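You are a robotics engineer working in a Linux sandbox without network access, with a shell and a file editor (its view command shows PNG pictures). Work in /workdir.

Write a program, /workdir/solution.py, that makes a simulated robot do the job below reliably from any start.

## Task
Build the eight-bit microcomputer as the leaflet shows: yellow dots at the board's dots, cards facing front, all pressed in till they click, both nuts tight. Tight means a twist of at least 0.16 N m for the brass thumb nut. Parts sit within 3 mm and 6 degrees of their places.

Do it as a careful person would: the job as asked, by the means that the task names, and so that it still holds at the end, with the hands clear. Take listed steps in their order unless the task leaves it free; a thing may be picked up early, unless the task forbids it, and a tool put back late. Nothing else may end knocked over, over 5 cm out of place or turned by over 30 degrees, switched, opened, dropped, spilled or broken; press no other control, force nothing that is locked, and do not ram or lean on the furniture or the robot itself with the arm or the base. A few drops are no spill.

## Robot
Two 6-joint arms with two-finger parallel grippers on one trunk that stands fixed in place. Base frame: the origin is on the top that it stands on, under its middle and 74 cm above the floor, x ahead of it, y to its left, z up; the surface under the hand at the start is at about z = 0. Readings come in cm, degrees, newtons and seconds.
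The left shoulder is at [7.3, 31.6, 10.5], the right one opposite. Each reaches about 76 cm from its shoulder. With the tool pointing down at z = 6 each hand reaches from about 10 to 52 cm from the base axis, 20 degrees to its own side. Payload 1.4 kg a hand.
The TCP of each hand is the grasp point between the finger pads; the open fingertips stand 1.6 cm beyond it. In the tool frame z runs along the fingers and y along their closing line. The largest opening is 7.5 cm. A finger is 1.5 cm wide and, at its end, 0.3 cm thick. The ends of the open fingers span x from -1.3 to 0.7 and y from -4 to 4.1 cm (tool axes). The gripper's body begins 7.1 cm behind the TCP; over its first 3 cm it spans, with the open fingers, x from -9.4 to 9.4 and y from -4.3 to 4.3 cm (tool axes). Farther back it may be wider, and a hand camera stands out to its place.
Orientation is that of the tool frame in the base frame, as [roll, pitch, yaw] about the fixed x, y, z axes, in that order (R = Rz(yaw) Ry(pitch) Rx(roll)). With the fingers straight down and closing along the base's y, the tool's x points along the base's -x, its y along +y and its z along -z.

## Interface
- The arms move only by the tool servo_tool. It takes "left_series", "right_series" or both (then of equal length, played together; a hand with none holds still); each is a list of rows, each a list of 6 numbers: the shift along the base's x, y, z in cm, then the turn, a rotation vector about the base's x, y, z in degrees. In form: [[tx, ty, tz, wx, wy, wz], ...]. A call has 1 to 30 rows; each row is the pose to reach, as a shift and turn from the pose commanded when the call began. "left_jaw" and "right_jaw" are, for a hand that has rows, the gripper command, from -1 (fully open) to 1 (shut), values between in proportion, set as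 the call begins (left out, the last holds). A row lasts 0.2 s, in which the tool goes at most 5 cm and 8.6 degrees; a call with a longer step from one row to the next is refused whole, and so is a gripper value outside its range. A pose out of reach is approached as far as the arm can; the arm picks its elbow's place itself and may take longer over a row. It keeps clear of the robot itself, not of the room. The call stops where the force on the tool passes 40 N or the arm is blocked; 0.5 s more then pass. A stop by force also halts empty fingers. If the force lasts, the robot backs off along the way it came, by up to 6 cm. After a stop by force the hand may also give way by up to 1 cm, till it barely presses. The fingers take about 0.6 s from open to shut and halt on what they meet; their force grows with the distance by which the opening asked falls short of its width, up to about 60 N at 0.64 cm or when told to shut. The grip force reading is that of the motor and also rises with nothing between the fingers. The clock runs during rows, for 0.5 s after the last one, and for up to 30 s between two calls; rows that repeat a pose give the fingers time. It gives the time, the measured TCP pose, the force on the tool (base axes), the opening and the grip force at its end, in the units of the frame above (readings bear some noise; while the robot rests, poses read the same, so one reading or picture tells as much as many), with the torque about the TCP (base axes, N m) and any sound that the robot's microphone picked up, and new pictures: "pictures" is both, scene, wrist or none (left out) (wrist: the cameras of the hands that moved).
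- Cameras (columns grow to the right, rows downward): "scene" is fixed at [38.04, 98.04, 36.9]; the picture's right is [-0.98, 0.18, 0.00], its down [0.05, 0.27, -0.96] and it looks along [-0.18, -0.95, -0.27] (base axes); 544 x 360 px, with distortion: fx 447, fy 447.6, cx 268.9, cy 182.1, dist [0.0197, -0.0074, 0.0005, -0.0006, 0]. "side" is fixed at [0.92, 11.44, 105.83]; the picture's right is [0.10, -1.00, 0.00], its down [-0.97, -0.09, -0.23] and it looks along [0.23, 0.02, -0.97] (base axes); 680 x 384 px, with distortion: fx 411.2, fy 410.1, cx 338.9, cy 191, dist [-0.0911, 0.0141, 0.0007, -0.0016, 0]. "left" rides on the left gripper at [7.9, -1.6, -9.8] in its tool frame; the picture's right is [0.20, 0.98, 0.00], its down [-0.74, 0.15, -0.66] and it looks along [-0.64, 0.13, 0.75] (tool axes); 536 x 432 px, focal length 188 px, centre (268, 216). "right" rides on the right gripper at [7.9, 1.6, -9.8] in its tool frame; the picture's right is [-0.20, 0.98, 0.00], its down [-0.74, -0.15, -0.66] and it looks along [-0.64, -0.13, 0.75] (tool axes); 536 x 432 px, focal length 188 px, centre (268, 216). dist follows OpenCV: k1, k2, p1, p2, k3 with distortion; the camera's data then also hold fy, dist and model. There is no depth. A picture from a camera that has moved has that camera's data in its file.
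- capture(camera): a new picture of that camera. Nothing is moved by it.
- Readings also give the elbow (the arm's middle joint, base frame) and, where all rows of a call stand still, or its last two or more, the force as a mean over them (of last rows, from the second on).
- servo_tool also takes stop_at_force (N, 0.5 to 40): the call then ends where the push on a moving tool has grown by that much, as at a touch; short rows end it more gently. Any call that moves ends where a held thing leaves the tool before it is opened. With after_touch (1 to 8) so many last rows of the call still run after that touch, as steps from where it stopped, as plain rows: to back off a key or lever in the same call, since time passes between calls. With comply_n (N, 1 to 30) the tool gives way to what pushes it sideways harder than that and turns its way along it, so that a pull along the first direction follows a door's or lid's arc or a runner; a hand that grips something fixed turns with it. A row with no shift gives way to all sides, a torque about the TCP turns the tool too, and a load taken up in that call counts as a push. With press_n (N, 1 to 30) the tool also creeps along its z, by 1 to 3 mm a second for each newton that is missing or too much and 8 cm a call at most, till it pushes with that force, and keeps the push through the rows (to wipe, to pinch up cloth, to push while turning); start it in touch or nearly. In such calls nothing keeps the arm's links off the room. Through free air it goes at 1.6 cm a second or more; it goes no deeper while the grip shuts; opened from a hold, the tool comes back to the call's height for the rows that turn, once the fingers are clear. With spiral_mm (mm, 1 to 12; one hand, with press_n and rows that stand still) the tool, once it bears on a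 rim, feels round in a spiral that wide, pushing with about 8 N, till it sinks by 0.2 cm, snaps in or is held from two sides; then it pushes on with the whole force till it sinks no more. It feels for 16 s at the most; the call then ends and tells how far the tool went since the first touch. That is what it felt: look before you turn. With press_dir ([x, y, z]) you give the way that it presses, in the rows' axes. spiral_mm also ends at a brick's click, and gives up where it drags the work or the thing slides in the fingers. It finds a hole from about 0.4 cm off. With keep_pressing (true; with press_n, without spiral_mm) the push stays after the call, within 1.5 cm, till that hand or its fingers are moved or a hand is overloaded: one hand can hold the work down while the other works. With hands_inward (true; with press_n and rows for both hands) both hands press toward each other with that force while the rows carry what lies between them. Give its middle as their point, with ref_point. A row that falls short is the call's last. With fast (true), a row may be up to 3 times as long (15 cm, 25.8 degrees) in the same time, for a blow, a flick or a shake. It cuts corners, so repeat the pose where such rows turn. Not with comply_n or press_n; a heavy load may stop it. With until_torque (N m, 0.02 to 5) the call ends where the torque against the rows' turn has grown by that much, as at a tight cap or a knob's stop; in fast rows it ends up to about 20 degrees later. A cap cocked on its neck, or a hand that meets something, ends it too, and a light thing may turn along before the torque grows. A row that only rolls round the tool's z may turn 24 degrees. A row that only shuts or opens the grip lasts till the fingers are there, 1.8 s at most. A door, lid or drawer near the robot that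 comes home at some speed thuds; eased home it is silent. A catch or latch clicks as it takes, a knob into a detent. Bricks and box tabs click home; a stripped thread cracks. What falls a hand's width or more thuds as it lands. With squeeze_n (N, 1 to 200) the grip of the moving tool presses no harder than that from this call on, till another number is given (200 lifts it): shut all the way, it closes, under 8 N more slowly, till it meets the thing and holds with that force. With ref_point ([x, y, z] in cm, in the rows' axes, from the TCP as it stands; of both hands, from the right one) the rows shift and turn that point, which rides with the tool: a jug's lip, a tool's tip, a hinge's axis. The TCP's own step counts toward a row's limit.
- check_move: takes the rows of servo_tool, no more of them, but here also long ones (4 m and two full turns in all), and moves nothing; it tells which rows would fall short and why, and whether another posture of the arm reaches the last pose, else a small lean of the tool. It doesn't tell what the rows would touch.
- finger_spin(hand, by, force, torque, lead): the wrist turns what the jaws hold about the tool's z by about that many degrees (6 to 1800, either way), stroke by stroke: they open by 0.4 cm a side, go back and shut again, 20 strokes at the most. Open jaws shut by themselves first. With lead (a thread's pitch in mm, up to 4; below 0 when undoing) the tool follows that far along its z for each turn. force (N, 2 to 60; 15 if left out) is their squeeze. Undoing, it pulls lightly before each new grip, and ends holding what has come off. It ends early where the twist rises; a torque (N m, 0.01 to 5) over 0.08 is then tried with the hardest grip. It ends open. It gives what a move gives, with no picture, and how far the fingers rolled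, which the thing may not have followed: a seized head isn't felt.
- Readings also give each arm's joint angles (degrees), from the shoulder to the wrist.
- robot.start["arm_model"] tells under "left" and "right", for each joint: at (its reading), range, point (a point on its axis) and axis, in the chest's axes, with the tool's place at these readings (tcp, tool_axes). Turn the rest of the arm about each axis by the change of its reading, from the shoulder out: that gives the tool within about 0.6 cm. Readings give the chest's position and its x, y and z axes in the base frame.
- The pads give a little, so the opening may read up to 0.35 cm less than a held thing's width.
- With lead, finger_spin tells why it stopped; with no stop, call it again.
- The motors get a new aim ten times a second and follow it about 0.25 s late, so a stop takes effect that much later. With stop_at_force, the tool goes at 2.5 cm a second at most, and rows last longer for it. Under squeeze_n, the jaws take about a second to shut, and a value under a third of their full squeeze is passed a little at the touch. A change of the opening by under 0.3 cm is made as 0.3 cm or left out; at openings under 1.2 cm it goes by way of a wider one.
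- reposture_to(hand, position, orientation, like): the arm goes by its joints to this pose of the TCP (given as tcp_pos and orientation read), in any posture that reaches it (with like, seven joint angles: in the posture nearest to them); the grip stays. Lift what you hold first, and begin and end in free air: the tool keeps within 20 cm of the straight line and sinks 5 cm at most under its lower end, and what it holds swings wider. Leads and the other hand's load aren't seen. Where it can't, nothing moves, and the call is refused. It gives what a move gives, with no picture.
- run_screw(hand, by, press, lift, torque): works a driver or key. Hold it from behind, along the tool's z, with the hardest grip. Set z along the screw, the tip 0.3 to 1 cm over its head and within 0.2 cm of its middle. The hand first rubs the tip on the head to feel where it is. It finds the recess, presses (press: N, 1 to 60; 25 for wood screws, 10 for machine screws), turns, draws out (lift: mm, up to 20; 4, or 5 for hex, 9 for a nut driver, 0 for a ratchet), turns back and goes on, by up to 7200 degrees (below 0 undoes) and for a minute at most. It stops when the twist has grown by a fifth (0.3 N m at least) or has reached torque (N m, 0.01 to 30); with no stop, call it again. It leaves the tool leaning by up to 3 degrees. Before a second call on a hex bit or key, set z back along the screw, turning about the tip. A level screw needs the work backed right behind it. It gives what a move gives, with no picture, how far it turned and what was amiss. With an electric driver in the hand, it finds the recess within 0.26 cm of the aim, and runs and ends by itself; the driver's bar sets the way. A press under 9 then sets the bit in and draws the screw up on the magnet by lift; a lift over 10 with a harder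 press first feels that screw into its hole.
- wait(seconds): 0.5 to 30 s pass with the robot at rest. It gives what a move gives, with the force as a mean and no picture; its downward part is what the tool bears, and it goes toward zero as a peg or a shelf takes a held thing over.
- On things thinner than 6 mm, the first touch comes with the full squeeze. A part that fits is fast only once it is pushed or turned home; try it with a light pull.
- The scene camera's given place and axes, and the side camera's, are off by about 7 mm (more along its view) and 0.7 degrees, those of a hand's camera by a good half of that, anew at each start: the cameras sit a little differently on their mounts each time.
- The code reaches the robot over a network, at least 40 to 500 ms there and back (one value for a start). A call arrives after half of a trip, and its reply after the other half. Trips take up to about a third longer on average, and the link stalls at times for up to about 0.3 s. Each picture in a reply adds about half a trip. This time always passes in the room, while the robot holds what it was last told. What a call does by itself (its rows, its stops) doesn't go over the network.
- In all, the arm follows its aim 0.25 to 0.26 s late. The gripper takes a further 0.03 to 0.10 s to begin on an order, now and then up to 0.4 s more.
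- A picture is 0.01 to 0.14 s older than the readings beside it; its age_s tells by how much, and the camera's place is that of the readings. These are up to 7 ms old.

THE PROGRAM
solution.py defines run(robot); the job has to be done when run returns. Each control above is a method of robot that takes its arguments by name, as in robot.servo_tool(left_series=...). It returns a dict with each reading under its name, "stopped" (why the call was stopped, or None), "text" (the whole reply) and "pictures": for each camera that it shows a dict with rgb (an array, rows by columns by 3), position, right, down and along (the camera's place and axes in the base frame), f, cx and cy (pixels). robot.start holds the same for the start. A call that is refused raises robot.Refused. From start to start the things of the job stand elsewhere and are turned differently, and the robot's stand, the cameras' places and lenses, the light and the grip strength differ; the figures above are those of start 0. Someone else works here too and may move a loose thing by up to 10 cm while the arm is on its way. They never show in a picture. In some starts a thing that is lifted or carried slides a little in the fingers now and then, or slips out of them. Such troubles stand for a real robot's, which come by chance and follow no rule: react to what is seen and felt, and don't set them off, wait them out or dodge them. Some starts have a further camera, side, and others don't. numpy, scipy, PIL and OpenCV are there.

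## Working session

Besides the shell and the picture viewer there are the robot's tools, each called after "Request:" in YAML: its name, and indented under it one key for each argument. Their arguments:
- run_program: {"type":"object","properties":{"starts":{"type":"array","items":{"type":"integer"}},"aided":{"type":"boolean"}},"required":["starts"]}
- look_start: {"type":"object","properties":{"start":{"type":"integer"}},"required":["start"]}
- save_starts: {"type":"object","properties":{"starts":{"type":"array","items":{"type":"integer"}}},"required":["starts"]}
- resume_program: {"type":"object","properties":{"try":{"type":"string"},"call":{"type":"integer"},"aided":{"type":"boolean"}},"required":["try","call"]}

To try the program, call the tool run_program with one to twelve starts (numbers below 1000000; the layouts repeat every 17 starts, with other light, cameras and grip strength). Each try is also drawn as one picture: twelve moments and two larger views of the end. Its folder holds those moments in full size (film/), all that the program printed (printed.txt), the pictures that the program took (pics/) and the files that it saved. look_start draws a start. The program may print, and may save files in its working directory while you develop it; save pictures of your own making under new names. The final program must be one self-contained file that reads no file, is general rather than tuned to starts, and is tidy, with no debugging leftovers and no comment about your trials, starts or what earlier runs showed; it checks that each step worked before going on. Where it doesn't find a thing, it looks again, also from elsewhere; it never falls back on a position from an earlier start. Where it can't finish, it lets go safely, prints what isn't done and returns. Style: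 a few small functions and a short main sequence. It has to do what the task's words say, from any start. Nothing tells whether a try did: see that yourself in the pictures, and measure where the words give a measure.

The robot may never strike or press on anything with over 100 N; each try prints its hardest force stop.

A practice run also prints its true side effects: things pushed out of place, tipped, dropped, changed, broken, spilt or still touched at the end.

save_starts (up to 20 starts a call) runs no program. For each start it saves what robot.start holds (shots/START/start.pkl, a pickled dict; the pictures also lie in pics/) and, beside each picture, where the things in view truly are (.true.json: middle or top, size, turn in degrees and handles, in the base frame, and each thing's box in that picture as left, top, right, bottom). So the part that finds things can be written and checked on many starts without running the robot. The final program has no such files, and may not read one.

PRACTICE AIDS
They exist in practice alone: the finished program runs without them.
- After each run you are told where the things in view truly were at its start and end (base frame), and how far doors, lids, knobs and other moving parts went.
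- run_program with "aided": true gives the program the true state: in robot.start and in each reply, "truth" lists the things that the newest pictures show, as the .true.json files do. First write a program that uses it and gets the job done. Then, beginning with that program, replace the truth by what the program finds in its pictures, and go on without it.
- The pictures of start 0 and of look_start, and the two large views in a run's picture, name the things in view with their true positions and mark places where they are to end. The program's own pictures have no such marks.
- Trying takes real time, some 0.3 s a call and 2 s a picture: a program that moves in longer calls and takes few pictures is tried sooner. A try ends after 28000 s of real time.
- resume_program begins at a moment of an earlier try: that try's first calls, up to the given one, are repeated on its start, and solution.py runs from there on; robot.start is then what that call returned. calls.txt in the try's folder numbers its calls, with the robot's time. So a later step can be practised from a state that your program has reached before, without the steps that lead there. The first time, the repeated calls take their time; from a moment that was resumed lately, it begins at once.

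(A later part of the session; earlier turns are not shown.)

```bash
cd /workdir; ls runs | tail -15; grep SETBACK runs/039_*/log.txt; wc -l prog.py
```

```text
038_start183
038_start184
038_start186
039_start187
039_start188
039_start189
039_start192
039_start193
039_start194
039_start198
039_start199
039_start200
039_start201
039_start202
039_start203
runs/039_start188/log.txt:[294] SETBACK the timer is not where it should be
runs/039_start189/log.txt:[1139] SETBACK the back nut slipped out
runs/039_start189/log.txt:[1140] SETBACK in recover the left arm was stopped in row 1 (right hand): the held thing left the tool; the commanded pose is now the measured one
runs/039_start192/log.txt:[1079] SETBACK the right arm fell short
runs/039_start192/log.txt:[1084] SETBACK in recover no clear way for the right arm
runs/039_start193/log.txt:[386] SETBACK the left arm fell short
runs/039_start194/log.txt:[391] SETBACK something is in the left arm's way
runs/039_start194/log.txt:[704] SETBACK the left arm fell short
runs/039_start194/log.txt:[734] SETBACK something is in the left arm's way
runs/039_start194/log.txt:[764] SETBACK something is in the left arm's way
runs/039_start194/log.txt:[795] SETBACK something is in the left arm's way
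runs/039_start194/log.txt:[819] SETBACK in recover the left arm was stopped in row 9 (left hand): the force on the tool passed its limit at 40 N (the readings are from after the stop); the commanded pose is now the measured one
runs/039_start194/log.txt:[849] SETBACK something is in the left arm's way
runs/039_start194/log.txt:[879] SETBACK something is in the left arm's way
runs/039_start194/log.txt:[908] SETBACK something is in the left arm's way
runs/039_start194/log.txt:[938] SETBACK something is in the left arm's way
runs/039_start194/log.txt:[968] SETBACK something is in the left arm's way
runs/039_start200/log.txt:[736] SETBACK the bar is not where it should be
runs/039_start200/log.txt:[768] SETBACK the left arm was stopped in row 1 (left hand): the held thing left the tool; the commanded pose is now the measured one
runs/039_start202/log.txt:[207] SETBACK the fingers missed the second memory chip
runs/039_start202/log.txt:[439] SETBACK the clock is not where it should be
runs/039_start202/log.txt:[549] SETBACK the left arm fell short
runs/039_start202/log.txt:[551] SETBACK in recover the left arm was stopped in row 2 (left hand): the arm was blocked (arm near the robot's body); the commanded pose is now the measured one
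runs/039_start203/log.txt:[430] SETBACK the right arm fell short
runs/039_start203/log.txt:[451] SETBACK the right arm fell short
runs/039_start203/log.txt:[472] SETBACK the right arm fell short
1638 prog.py
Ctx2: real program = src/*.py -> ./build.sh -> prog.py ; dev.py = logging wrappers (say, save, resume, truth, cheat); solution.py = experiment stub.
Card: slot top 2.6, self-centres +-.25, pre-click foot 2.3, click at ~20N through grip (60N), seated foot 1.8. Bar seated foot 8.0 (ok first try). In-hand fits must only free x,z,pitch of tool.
resume: call number = prefix calls + own calls (see calls.txt; _n is one more than own calls). Board moved 6.5cm was NOT flagged as side effect. After force stop cmd = measured pose.
```

```bash
cd /workdir; cat src/g_skills.py
```

```text
# ---------------------------------------------------------------- picking and placing

TILTS = [tilt for tilt in range(-45, 46, 5) if tilt]


def hindrance(bench, arm, part, T):
    """What it costs to have the open hand round a part at the tool pose T; endless if something is in its way."""
    mates = [card for card in bench.rack.cards if card.host is part.host is bench.rack]
    if bench.clearance(arm, arm.solve(up(0.3) @ T), part.width + 1.2, [part, *mates]) < 0.1:
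        return np.inf
    bench.make_way(arm)
    return arm.hindrance(T)


def free_spots(bench, part):
    """Poses on the table, between the arms, where a part may be set down, and what each costs."""
    outline = part.model.points[::9] * [1, 1, 0] + [0, 0, 0.5]
    for T in flat(*grid(np.arange(17, 45, 3), np.arange(-18, 28, 3), range(0, 360, 30)).T):
        spare = bench.distance(apply(T, outline), [part]).min()
        if spare > 2.5 and norm(T[:2, 3] - SHOULDERS["left"][:2]) > 16:
            yield T, 22 + 2 * max(6 - spare, 0) + 0.1 * norm((T - part.pose)[:2, 3])


def swivels(bench, card):
    """Poses to which a card may be brought together with its rack, which must stay near its own place, and their costs."""
    rack, outline = bench.rack, bench.rack.model.points[::3]
    farthest = max(LEAFLET_X - 2, apply(rack.home, outline)[:, 0].max())
    for T in around(rack.home, 2.5, 1.25, steps(25, 5)):
        shift, turn, points = norm((T - rack.home)[:2, 3]), abs(yaw_of(inv(rack.home) @ T)), apply(T, outline)
        if shift < 3.7 and points[:, 0].max() <= farthest and bench.distance(points, [rack, *rack.cards]).min() > 0.7:
            yield T @ card.local, 58 + 2 * shift + max(turn - 20, 0.05 * turn)


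def patch(T):
    return tuple(T[:2, 3] // 6)


def plan(bench, part):
    """The arm and grasp for a part, and where it goes: None for its seat, or a spot to take it anew."""
    stops = swivels(bench, part) if part.host is bench.rack else [] if part.kind == "card" else free_spots(bench, part)
    spots, detour = zip(*stops, (part.pose, np.inf))
    places = np.array([part.pose, *(bench.board.pose @ part.seat @ flat(0, 0, part.turns)), *spots])
    seats, between = slice(1, 1 + len(part.turns)), slice(1 + len(part.turns), None)
    detour = np.add(detour, [15 * part.failed[patch(T)] for T in spots])
    keys = list(product(bench.arms, part.yaws, (1.5, 5, -4) if part.kind == "bar" else (0,), TILTS))
    holds = [(arm, hold(part.height, yaw, tilt, back)) for arm, yaw, back, tilt in keys]
    effort = np.array([abs(tilt) * (0.5 + abs(tilt) / 40) + 10 * (abs(back) > 2) + 6 * part.failed[arm, yaw, back, tilt]
                       for arm, yaw, back, tilt in keys])
    costs, checked = np.array([arm.strain(places @ grasp, max(2.5, part.depth + 1.5)) for arm, grasp in holds]), set()
    while True:
        take, give = effort + costs[:, 0], costs[:, seats].min(1)
        there, onward = take[:, None] + costs[:, between], (effort + give)[:, None] + costs[:, between]
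        via = there.min(0) + onward.min(0) + detour
        first = last = np.argmin(take + give)
        if (take + give)[first] <= via.min():
            stop = []
        else:
            stop = [between.start + via.argmin()]
            first, last = there[:, via.argmin()].argmin(), onward[:, via.argmin()].argmin()
        legs = [(first, 0), (last, 1 + costs[last, seats].argmin())] + [(k, place) for k in (first, last) for place in stop]
        if max(costs[leg] for leg in legs) == np.inf:
            raise Setback("no arm can bring the %s to its place" % part.name)
        if checked.issuperset(legs):
            part.chosen = keys[max(first - 1, 0):first + 2] + [patch(places[place]) for place in stop]
            return *holds[first], places[stop[0]] if stop else None
        k, place = next(leg for leg in legs if leg not in checked)
        checked.add((k, place))
        costs[k, place] += hindrance(bench, holds[k][0], part, places[place] @ holds[k][1])


def easiest(bench, arm, part, T, lift):
    """Of the ways in which the held part may lie at T, the one that suits the arm best; a nut needs room to turn on."""
    spins = flat(0, 0, part.turns)
    tools = T @ spins @ inv(part.local)
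    strains = arm.strain(tools, lift)
    cramped = [bench.clearance(arm, arm.solve(up(lift) @ tool), arm.gap) < 0.3 for tool in tools]
    onward = np.cumprod([np.roll(strains, k) < np.inf for k in range(9 if part.kind == "nut" else 1)], 0).sum(0)
    return spins[np.argmin(strains + 0.05 * np.abs(joints_for(arm.side, tools)[:, 5]) + 99 * np.array(cramped) - 3 * onward)]


def hover(bench, arm, T, height):
    foot = (T @ arm.held.local)[2, 3] if arm.held else apply(T, FINGERTIP)[2]
    bench.travel(arm, bench.rise(arm, arm.solve(T), foot + height)[-1])


def correct_height(arm, part, rise):
    """Puts a part higher or lower, on the line along which the arm's camera saw it."""
    way = part.pose[:3, 3] - arm.camera[:3, 3]
    part.put(pose(way * rise / way[2]) @ part.pose, part.host)


def look_at(bench, arm, part, reach=0, afresh=True):
    """Takes a picture and fits a part at rest, after its stand. A card is where its stand puts it."""
    arm.snap()
    seen = afresh and part.host and bench.see_stand(arm, part.host, reach)
    if part.kind != "card":
        doubt = 0.5 if part.kind == "bar" and afresh else 0.3 if part.host is bench.board else 0.003
        seen = bench.see_part(arm, part, reach * (0.4 if seen else 0.8), doubt)
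    elif seen and reach and part.host is bench.rack:
        sort_cards(arm, bench.rack, 0.3)
    if not seen:
        raise Setback("the %s is not where it should be" % part.name)


def opening(bench, part, T):
    """The gap that leaves the fingers, at the tool pose T, as much room from a part as from what is beside it."""
    for spare in np.arange(2.4, 5.7, 0.2):
        if bench.distance(apply(up(-0.2) @ T, finger_points(part.width + spare)), [part]).min() < 0.1:
            break
    return part.width + spare / 2


def approach(bench, arm, part, grasp):
    """Brings the open fingers over a part; false if it lies so differently that the grasp may no longer suit."""
    hover(bench, arm, part.pose @ grasp, 4)
    arm.jaws(opening(bench, part, part.pose @ grasp))
    before = part.pose
    look_at(bench, arm, part, 3)
    change = split(inv(before) @ part.pose)
    return norm(change[:3]) < 2.5 and norm(change[3:]) < 15


def feel_ground(arm, part):
    """Touches the ground on both sides of a part, which tells its height better than a picture."""
    arm.lower(part.top + 1)
    error = arm.lowest() - part.pose[2, 3]
    if abs(error) > (1.2 if part.host is None else 0.8):
        raise Setback("the fingers don't meet the ground beside the %s" % part.name)
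    correct_height(arm, part, error)


def grip(bench, arm, part, grasp):
    """Steers the open fingers round a part and shuts them."""
    def offset():
        return split(inv(part.pose @ grasp @ pose(FINGERTIP)) @ arm.pose @ pose(FINGERTIP))

    over, grounded = part.top - part.height + 0.3, part.host is None or part.host is bench.tray and part.height < 0.9
    arm.go(up(over + 0.9) @ part.pose @ grasp)
    look_at(bench, arm, part)
    arm.settle(up(over) @ part.pose @ grasp, FINGERTIP, 0.2)
    if grounded:
        feel_ground(arm, part)
    for _ in range(3):
        arm.settle(part.pose @ grasp, FINGERTIP, 0.08)
        look_at(bench, arm, part, afresh=not grounded)
        if norm(offset()[:3]) < 0.15:
            break
    arm.push(0)
    arm.jaws(0, 30 if part.kind == "chip" else 60)
    if abs(arm.gap - part.width) > 0.3:
        raise Setback("the fingers missed the %s" % part.name)
    off = offset() * [1, 0, 1, 0, 1, 0]
    part.put(arm.pose @ inv(grasp @ pose(FINGERTIP) @ pose(off[:3], off[3:]) @ pose(-FINGERTIP)), arm)
    arm.held = part


def let_go(bench, arm, host):
    part = arm.held
    arm.push(0)
    arm.held = None
    part.put(part.pose, host)
    arm.jaws(opening(bench, part, arm.pose))
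    arm.go(up(part.top - part.height + 1.1) @ arm.pose, 1)


def set_down(bench, arm, host, spot):
    """Sets the held part down at a pose on a stand, or on the table; a card is felt into its groove."""
    part, height = arm.held, max(0.6, arm.held.depth + 0.3)
    spot = spot @ easiest(bench, arm, part, host.pose @ spot if host else spot, 2.5)

    def place():
        return host.pose @ spot if host else spot

    hover(bench, arm, place() @ inv(part.local), 2.5)
    for aside in sorted(steps(0.3, 0.075), key=abs):
        if host:
            arm.snap()
            bench.see_stand(arm, host, 0 if aside else 3)
        arm.settle(place() @ pose([0, aside, height]) @ inv(part.local), part.local[:3, 3], 0.1)
        arm.lower(height + 0.8)
        if part.kind != "card" or (part.pose - place())[2, 3] < 0.4:
            break
        arm.go(up(0.8) @ arm.pose, 1)
    let_go(bench, arm, host)
    part.local = spot if part.kind == "card" else flat(*part.local[:2, 3], yaw_of(part.local), spot[2, 3])


def swivel(bench, arm, slot, spot):
    """Draws and turns the rack a little by the card that the hand grips in it."""
    card = arm.held
    arm.go(spot @ inv(card.local), 0.5)
    bench.rack.put(card.pose @ inv(slot))
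    let_go(bench, arm, bench.rack)
    card.local = slot


def draw_card(bench, arm, card, slot):
    """Draws a card upright from its groove; where it binds and the rack comes along, again at another lean."""
    rack, slack = bench.rack, (0.3, 0.3, 0.3, 2, 2, 1)
    for lean in np.copysign(1, slot[1, 3]) * np.array([0.5, 2, 4, -2]):
        T = rack.pose @ slot @ pose(turn=[lean - CARD_LEAN, 0, 0]) @ inv(card.local)
        arm.go(T, 0.7)
        arm.go(up(2.5) @ T, 1)
        arm.snap()
        fit = best(fit for z in (0, 2.5) for fit in bench.sight(arm, rack, up(z) @ rack.pose[None], slack, pivot=slot))
        if fit.quality < SEEN["rack"] or norm((fit.pose @ slot - card.pose)[:3, 3]) > 1:
            break


def pick_up(bench, arm, part):
    """Lifts a gripped part; one that can't be drawn from its seat is fast."""
    host, place = part.source
    if host is bench.rack:
        return draw_card(bench, arm, part, place)
    try:
        arm.go(up(1.5) @ arm.pose, 1)
    except Slip:
        part.fast |= host is bench.board and norm((place - part.seat)[:2, 3]) < 0.4
        raise


def fetch(bench, part):
    """Gets a part into a hand that can fit it, by way of a better place if need be."""
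    for count in range(6):
        arm, grasp, spot = plan(bench, part)
        if not approach(bench, arm, part, grasp) or not count and arm.hindrance(part.pose @ grasp):
            continue
        part.source = part.host, part.local
        grip(bench, arm, part, grasp)
        if part.fast:
            return let_go(bench, arm, bench.board)
        if spot is not None and part.source[0] is bench.rack:
            swivel(bench, arm, part.source[1], pose(part.pose[:3, 3] - spot[:3, 3]) @ spot)
            continue
        pick_up(bench, arm, part)
        if spot is None:
            return
        set_down(bench, arm, None, spot)
    raise Setback("the %s can't be handed over" % part.name)
```

```bash
cd /workdir; sed -n '/^\[68[0-9]\]/,/^\[83[0-9]\]/p' runs/039_start194/log.txt | cut -c1-230 | head -150
```

```text
[680]     see board  w 0.25 q 0.39 3 [-0.37  0.16  0.26  0.61  0.62 -0.06]
[680]     held w 0.25 q 0.39 moved 0.00 rel [ 0.15 -0.29  3.4  -0.34] true [ 0.28 -0.3   3.7   0.    1.  ]
[680]  gauge
[681]    hindrance left [-48.39 -34.84 141.9   61.7   70.47 115.51] 36 every row is in reach
[685]     see board  w 0.24 q 0.37  [ 0.1   0.   -0.   -0.31 -0.08  0.28]
[685]     held w 0.24 q 0.37 moved 0.00 rel [-1.17 -0.19  2.47 -0.44] true [-1.03 -0.18  2.7   0.    0.  ]
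[686]    settle 1 [-0.05 -0.07 -0.11] [ 0.49 -0.68  0.28] bias [ 0.12 -0.41  0.09  0.22  0.09  0.04]
[687]     see board  w 0.24 q 0.39  [ 0.05 -0.03  0.    0.03 -0.02  0.01]
[687]     held w 0.24 q 0.39 moved 0.00 rel [-1.32 -0.02  1.29 -0.1 ] true [-1.13 -0.16  1.5   0.    1.  ]
[689]    push 10 [-1.7  1.9 12.6] [-0.17 -0.17 -0.34]
[690]     see board  w 0.25 q 0.39  [-0.38 -0.16 -0.45  0.13  0.99 -0.29]
[690]     held w 0.25 q 0.39 moved 0.00 rel [-1.18  0.1   0.45 -0.05] true [-1.08  0.04  0.7   0.    1.  ]
[690]   landed [-1.2  0.   0.8] miss [ 0.02  0.1  -0.35] true [-1.08  0.04  0.7   0.    1.  ]
[692]   height 0.35
[694]     see board  w 0.23 q 0.39  [ 0.35  0.12  0.42 -0.17 -0.78  0.26]
[694]     held w 0.23 q 0.39 moved 0.00 rel [-0.23 -0.26  1.42 -0.37] true [-0.16 -0.4   1.2   0.    2.  ]
[696]    settle 2 [-0.04  0.01 -0.05] [ 0.43 -0.02 -0.26] bias [-0.08 -1.08  0.35 -0.   -0.37 -0.32]
[697]     see board  w 0.23 q 0.39  [-0.03  0.06  0.01  0.12 -0.06  0.03]
[697]     held w 0.23 q 0.39 moved 0.00 rel [-0.   -0.02  1.04  0.36] true [ 0.01 -0.13  0.9   0.    1.  ]
[699]    push 10 [-5.8  0.  12.7] [-0.22 -0.18 -0.36]
[700]     see board  w 0.23 q 0.40  [-0.35 -0.11 -0.45  0.16  0.94 -0.19]
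[700]     held w 0.23 q 0.40 moved 0.00 rel [ 0.17  0.02  0.67 -0.16] true [ 0.13 -0.06  0.6   0.    1.  ]
[700]   landed [0.  0.  0.8] miss [ 0.17  0.02 -0.13] true [ 0.13 -0.06  0.6   0.    1.  ]
[701]    push 10 [-4.6  2.  14.4] [-0.   -0.08 -0.01]
[702]    push 13 [-4.5  2.  17.4] [-0.1  -0.05 -0.07]
[703]    push 16 [-4.2  2.1 19.5] [-0.05 -0.05 -0.09]
[704]   !! None ["left hand out of reach, approached as far as the arm can: row 2 (row 2: the arm would meet the robot's body; short by 0.6 cm and 2.0 degrees)"]
[704] SETBACK the left arm fell short
[704]  recover
[711]   confirm board ['0.26/0.38', '0.08/0.06', '0.11/0.08', '0.12/0.08', '0.26/0.38'] [30.5  22.71 -0.08  0.    0.86 17.38]
[711]     see board  w 0.30 q 0.38 1 [ 0.02 -0.01  0.   -0.02 -0.05 -0.  ]
[711] FIT yellow card real 1536 cpu 165
[711]  insert
[715]     see board  w 0.25 q 0.39 3 [ 0.11  0.02  0.23  0.59 -0.07 -0.18]
[715]     held w 0.25 q 0.39 moved 0.00 rel [-0.35 -0.08  3.34 -0.35] true [-0.4  -0.13  3.3   0.    1.  ]
[715]  gauge
[716]    hindrance left [-48.57 -34.8  142.69  60.83  70.49 115.35] 36 every row is in reach
[720]     see board  w 0.24 q 0.37  [ 0.02 -0.06  0.03 -0.23 -0.04  0.03]
[720]     held w 0.24 q 0.37 moved 0.00 rel [-1.26 -0.2   2.83 -0.36] true [-1.34 -0.2   2.7   0.    1.  ]
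[722]    settle 2 [-0.02  0.07 -0.04] [ 0.17 -0.04  0.37] bias [-0.09 -0.89  0.33 -0.05 -0.38  0.05]
[723]     see board  w 0.24 q 0.38  [ 0.08  0.11 -0.03  0.01  0.05  0.29]
[723]     held w 0.24 q 0.38 moved 0.00 rel [-1.26  0.01  1.78 -0.58] true [-1.32 -0.11  1.7  -1.    1.  ]
[725]    push 10 [-0.3  1.  11.6] [-0.19 -0.19 -0.32]
[726]     see board  w 0.24 q 0.39  [-0.42 -0.16 -0.5   0.23  0.97 -0.24]
[726]     held w 0.24 q 0.39 moved 0.00 rel [-0.96 -0.06  0.85 -0.59] true [-1.03 -0.18  0.7  -1.    1.  ]
[726]   landed [-1.2  0.   0.8] miss [ 0.24 -0.06  0.05] true [-1.03 -0.18  0.7  -1.    1.  ]
[731]     see board  w 0.25 q 0.42  [ 0.32  0.05  0.52 -0.01 -0.83 -0.14]
[731]     held w 0.25 q 0.42 moved 0.00 rel [ 0.96 -0.2   2.42  1.54] true [ 0.94 -0.15  2.3   1.    2.  ]
[734] SETBACK something is in the left arm's way
[734]  recover
[741]   confirm board ['0.27/0.39', '0.12/0.08', '0.16/0.16', '0.14/0.11', '0.27/0.39'] [30.5  22.69 -0.08  0.13  0.79 17.45]
[741]     see board  w 0.31 q 0.39 1 [ 0.02 -0.01  0.   -0.02 -0.03 -0.  ]
[741] FIT yellow card real 1609 cpu 175
[741]  insert
[745]     see board  w 0.24 q 0.38 3 [ 0.1   0.17  0.19  0.55 -0.04 -0.17]
[745]     held w 0.24 q 0.38 moved 0.00 rel [-0.28 -0.17  3.5  -0.23] true [-0.3  -0.15  3.4   0.    1.  ]
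[745]  gauge
[746]    hindrance left [-48.54 -34.86 142.76  61.01  70.42 115.32] 36 every row is in reach
[750]     see board  w 0.24 q 0.38  [ 0.14 -0.11  0.06 -0.57 -0.05  0.31]
[750]     held w 0.24 q 0.38 moved 0.00 rel [-1.33  0.03  2.75 -0.18] true [-1.39  0.01  2.6   0.    0.  ]
[752]    settle 2 [0.04 0.01 0.09] [ 0.12  0.21 -0.26] bias [-0.44 -0.91  0.32 -0.02 -0.61 -0.54]
[753]     see board  w 0.24 q 0.39  [-0.03 -0.02 -0.04  0.08 -0.   -0.04]
[753]     held w 0.24 q 0.39 moved 0.00 rel [-1.13  0.02  1.92  0.33] true [-1.2  -0.03  1.8   0.    0.  ]
[755]    push 10 [-1.5  0.7 12. ] [-0.21 -0.16 -0.32]
[756]     see board  w 0.24 q 0.39  [-0.38 -0.09 -0.47  0.24  0.96 -0.21]
[756]     held w 0.24 q 0.39 moved 0.00 rel [-0.85  0.04  0.88  0.08] true [-0.98  0.01  0.7   0.    1.  ]
[756]   landed [-1.2  0.   0.8] miss [0.35 0.04 0.08] true [-0.98  0.01  0.7   0.    1.  ]
[761]     see board  w 0.25 q 0.42  [ 0.37  0.11  0.47  0.08 -0.79 -0.06]
[761]     held w 0.25 q 0.42 moved 0.00 rel [ 0.94 -0.23  2.38  1.48] true [ 0.94 -0.15  2.3   1.    2.  ]
[764] SETBACK something is in the left arm's way
[764]  recover
[771]   confirm board ['0.27/0.39', '0.09/0.06', '0.11/0.07', '0.15/0.12', '0.27/0.40'] [30.51 22.7  -0.06 -0.06  0.65 17.39]
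[771]     see board  w 0.30 q 0.39 1 [ 0.01 -0.01  0.    0.   -0.02 -0.02]
[771] FIT yellow card real 1685 cpu 185
[771]  insert
[775]     see board  w 0.24 q 0.38 3 [ 0.09  0.06  0.2   0.5   0.1  -0.14]
[775]     held w 0.24 q 0.38 moved 0.00 rel [-0.27 -0.2   3.51 -0.14] true [-0.33 -0.25  3.4   0.    1.  ]
[775]  gauge
[776]    hindrance left [-48.47 -34.79 142.63  60.93  70.6  115.41] 36 every row is in reach
[780]     see board  w 0.24 q 0.38  [ 0.17  0.04  0.05 -0.24 -0.21  0.4 ]
[780]     held w 0.24 q 0.38 moved 0.00 rel [-1.32 -0.2   2.66 -0.54] true [-1.34 -0.2   2.5  -1.    1.  ]
[783]    settle 3 [-0.06  0.    0.12] [ 0.13  0.02 -0.02] bias [-0.15 -1.25  0.27  0.19 -0.41 -0.1 ]
[784]     see board  w 0.25 q 0.39  [-0.05 -0.03 -0.05  0.01  0.1  -0.05]
[784]     held w 0.25 q 0.39 moved 0.00 rel [-1.21  0.05  1.95  0.11] true [-1.3  -0.01  1.8   0.    0.  ]
[786]    push 10 [-0.9  2.  13.5] [-0.19 -0.19 -0.3 ]
[787]     see board  w 0.24 q 0.39  [-0.39 -0.14 -0.47  0.16  0.94 -0.3 ]
[787]     held w 0.24 q 0.39 moved 0.00 rel [-0.81 -0.04  0.87  0.01] true [-0.91 -0.11  0.7   0.    1.  ]
[787]   landed [-1.2  0.   0.8] miss [ 0.39 -0.04  0.07] true [-0.91 -0.11  0.7   0.    1.  ]
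[792]     see board  w 0.25 q 0.42  [ 0.3   0.02  0.49  0.11 -0.86 -0.18]
[792]     held w 0.25 q 0.42 moved 0.00 rel [ 0.93 -0.18  2.33  1.54] true [ 0.94 -0.15  2.2   1.    2.  ]
[795] SETBACK something is in the left arm's way
[795]  recover
[802]   confirm board ['0.27/0.38', '0.15/0.16', '0.12/0.09', '0.14/0.11', '0.27/0.39'] [30.54 22.69 -0.09  0.11  0.6  17.49]
[802]     see board  w 0.30 q 0.38 1 [ 0.01 -0.    0.01  0.01 -0.02 -0.02]
[802]  set_down
[806]     see rack  w 0.29 q 0.32 3 [ 0.45 -0.08 -0.04 -0.61 -0.29 -0.25]
[813]    settle 7 [0.13 0.01 0.21] [ 0.19 -0.02 -0.19] bias [-0.06  0.8   1.35 -0.88 -1.23 -0.2 ]
[816]     see rack  w 0.28 q 0.29  [0.01 0.03 0.08 0.13 0.1  0.07]
[818]    settle 2 [-0.03 -0.08  0.16] [-0.14  0.09 -0.18] bias [-0.42  0.6   1.66 -1.53 -1.47 -0.06]
[819]   !! stopped in row 9 (left hand): the force on the tool passed its limit at 40 N (the readings are from after the stop); the commanded pose is now the measured one []
[819] SETBACK in recover the left arm was stopped in row 9 (left hand): the force on the tool passed its limit at 40 N (the readings are from after the stop); the commanded pose is now the measured one
[819]  recover
[826]   confirm board ['0.27/0.38', '0.12/0.08', '0.15/0.16', '0.11/0.08', '0.27/0.38'] [30.49 22.65 -0.04  0.27  0.55 17.  ]
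[826]     see board  w 0.30 q 0.38 1 [ 0.01 -0.01  0.   -0.02 -0.03  0.  ]
[826] FIT yellow card real 1829 cpu 202
[826]  insert
[830]     see board  w 0.25 q 0.38 3 [ 0.16  0.02  0.17 -0.    0.07  0.14]
```

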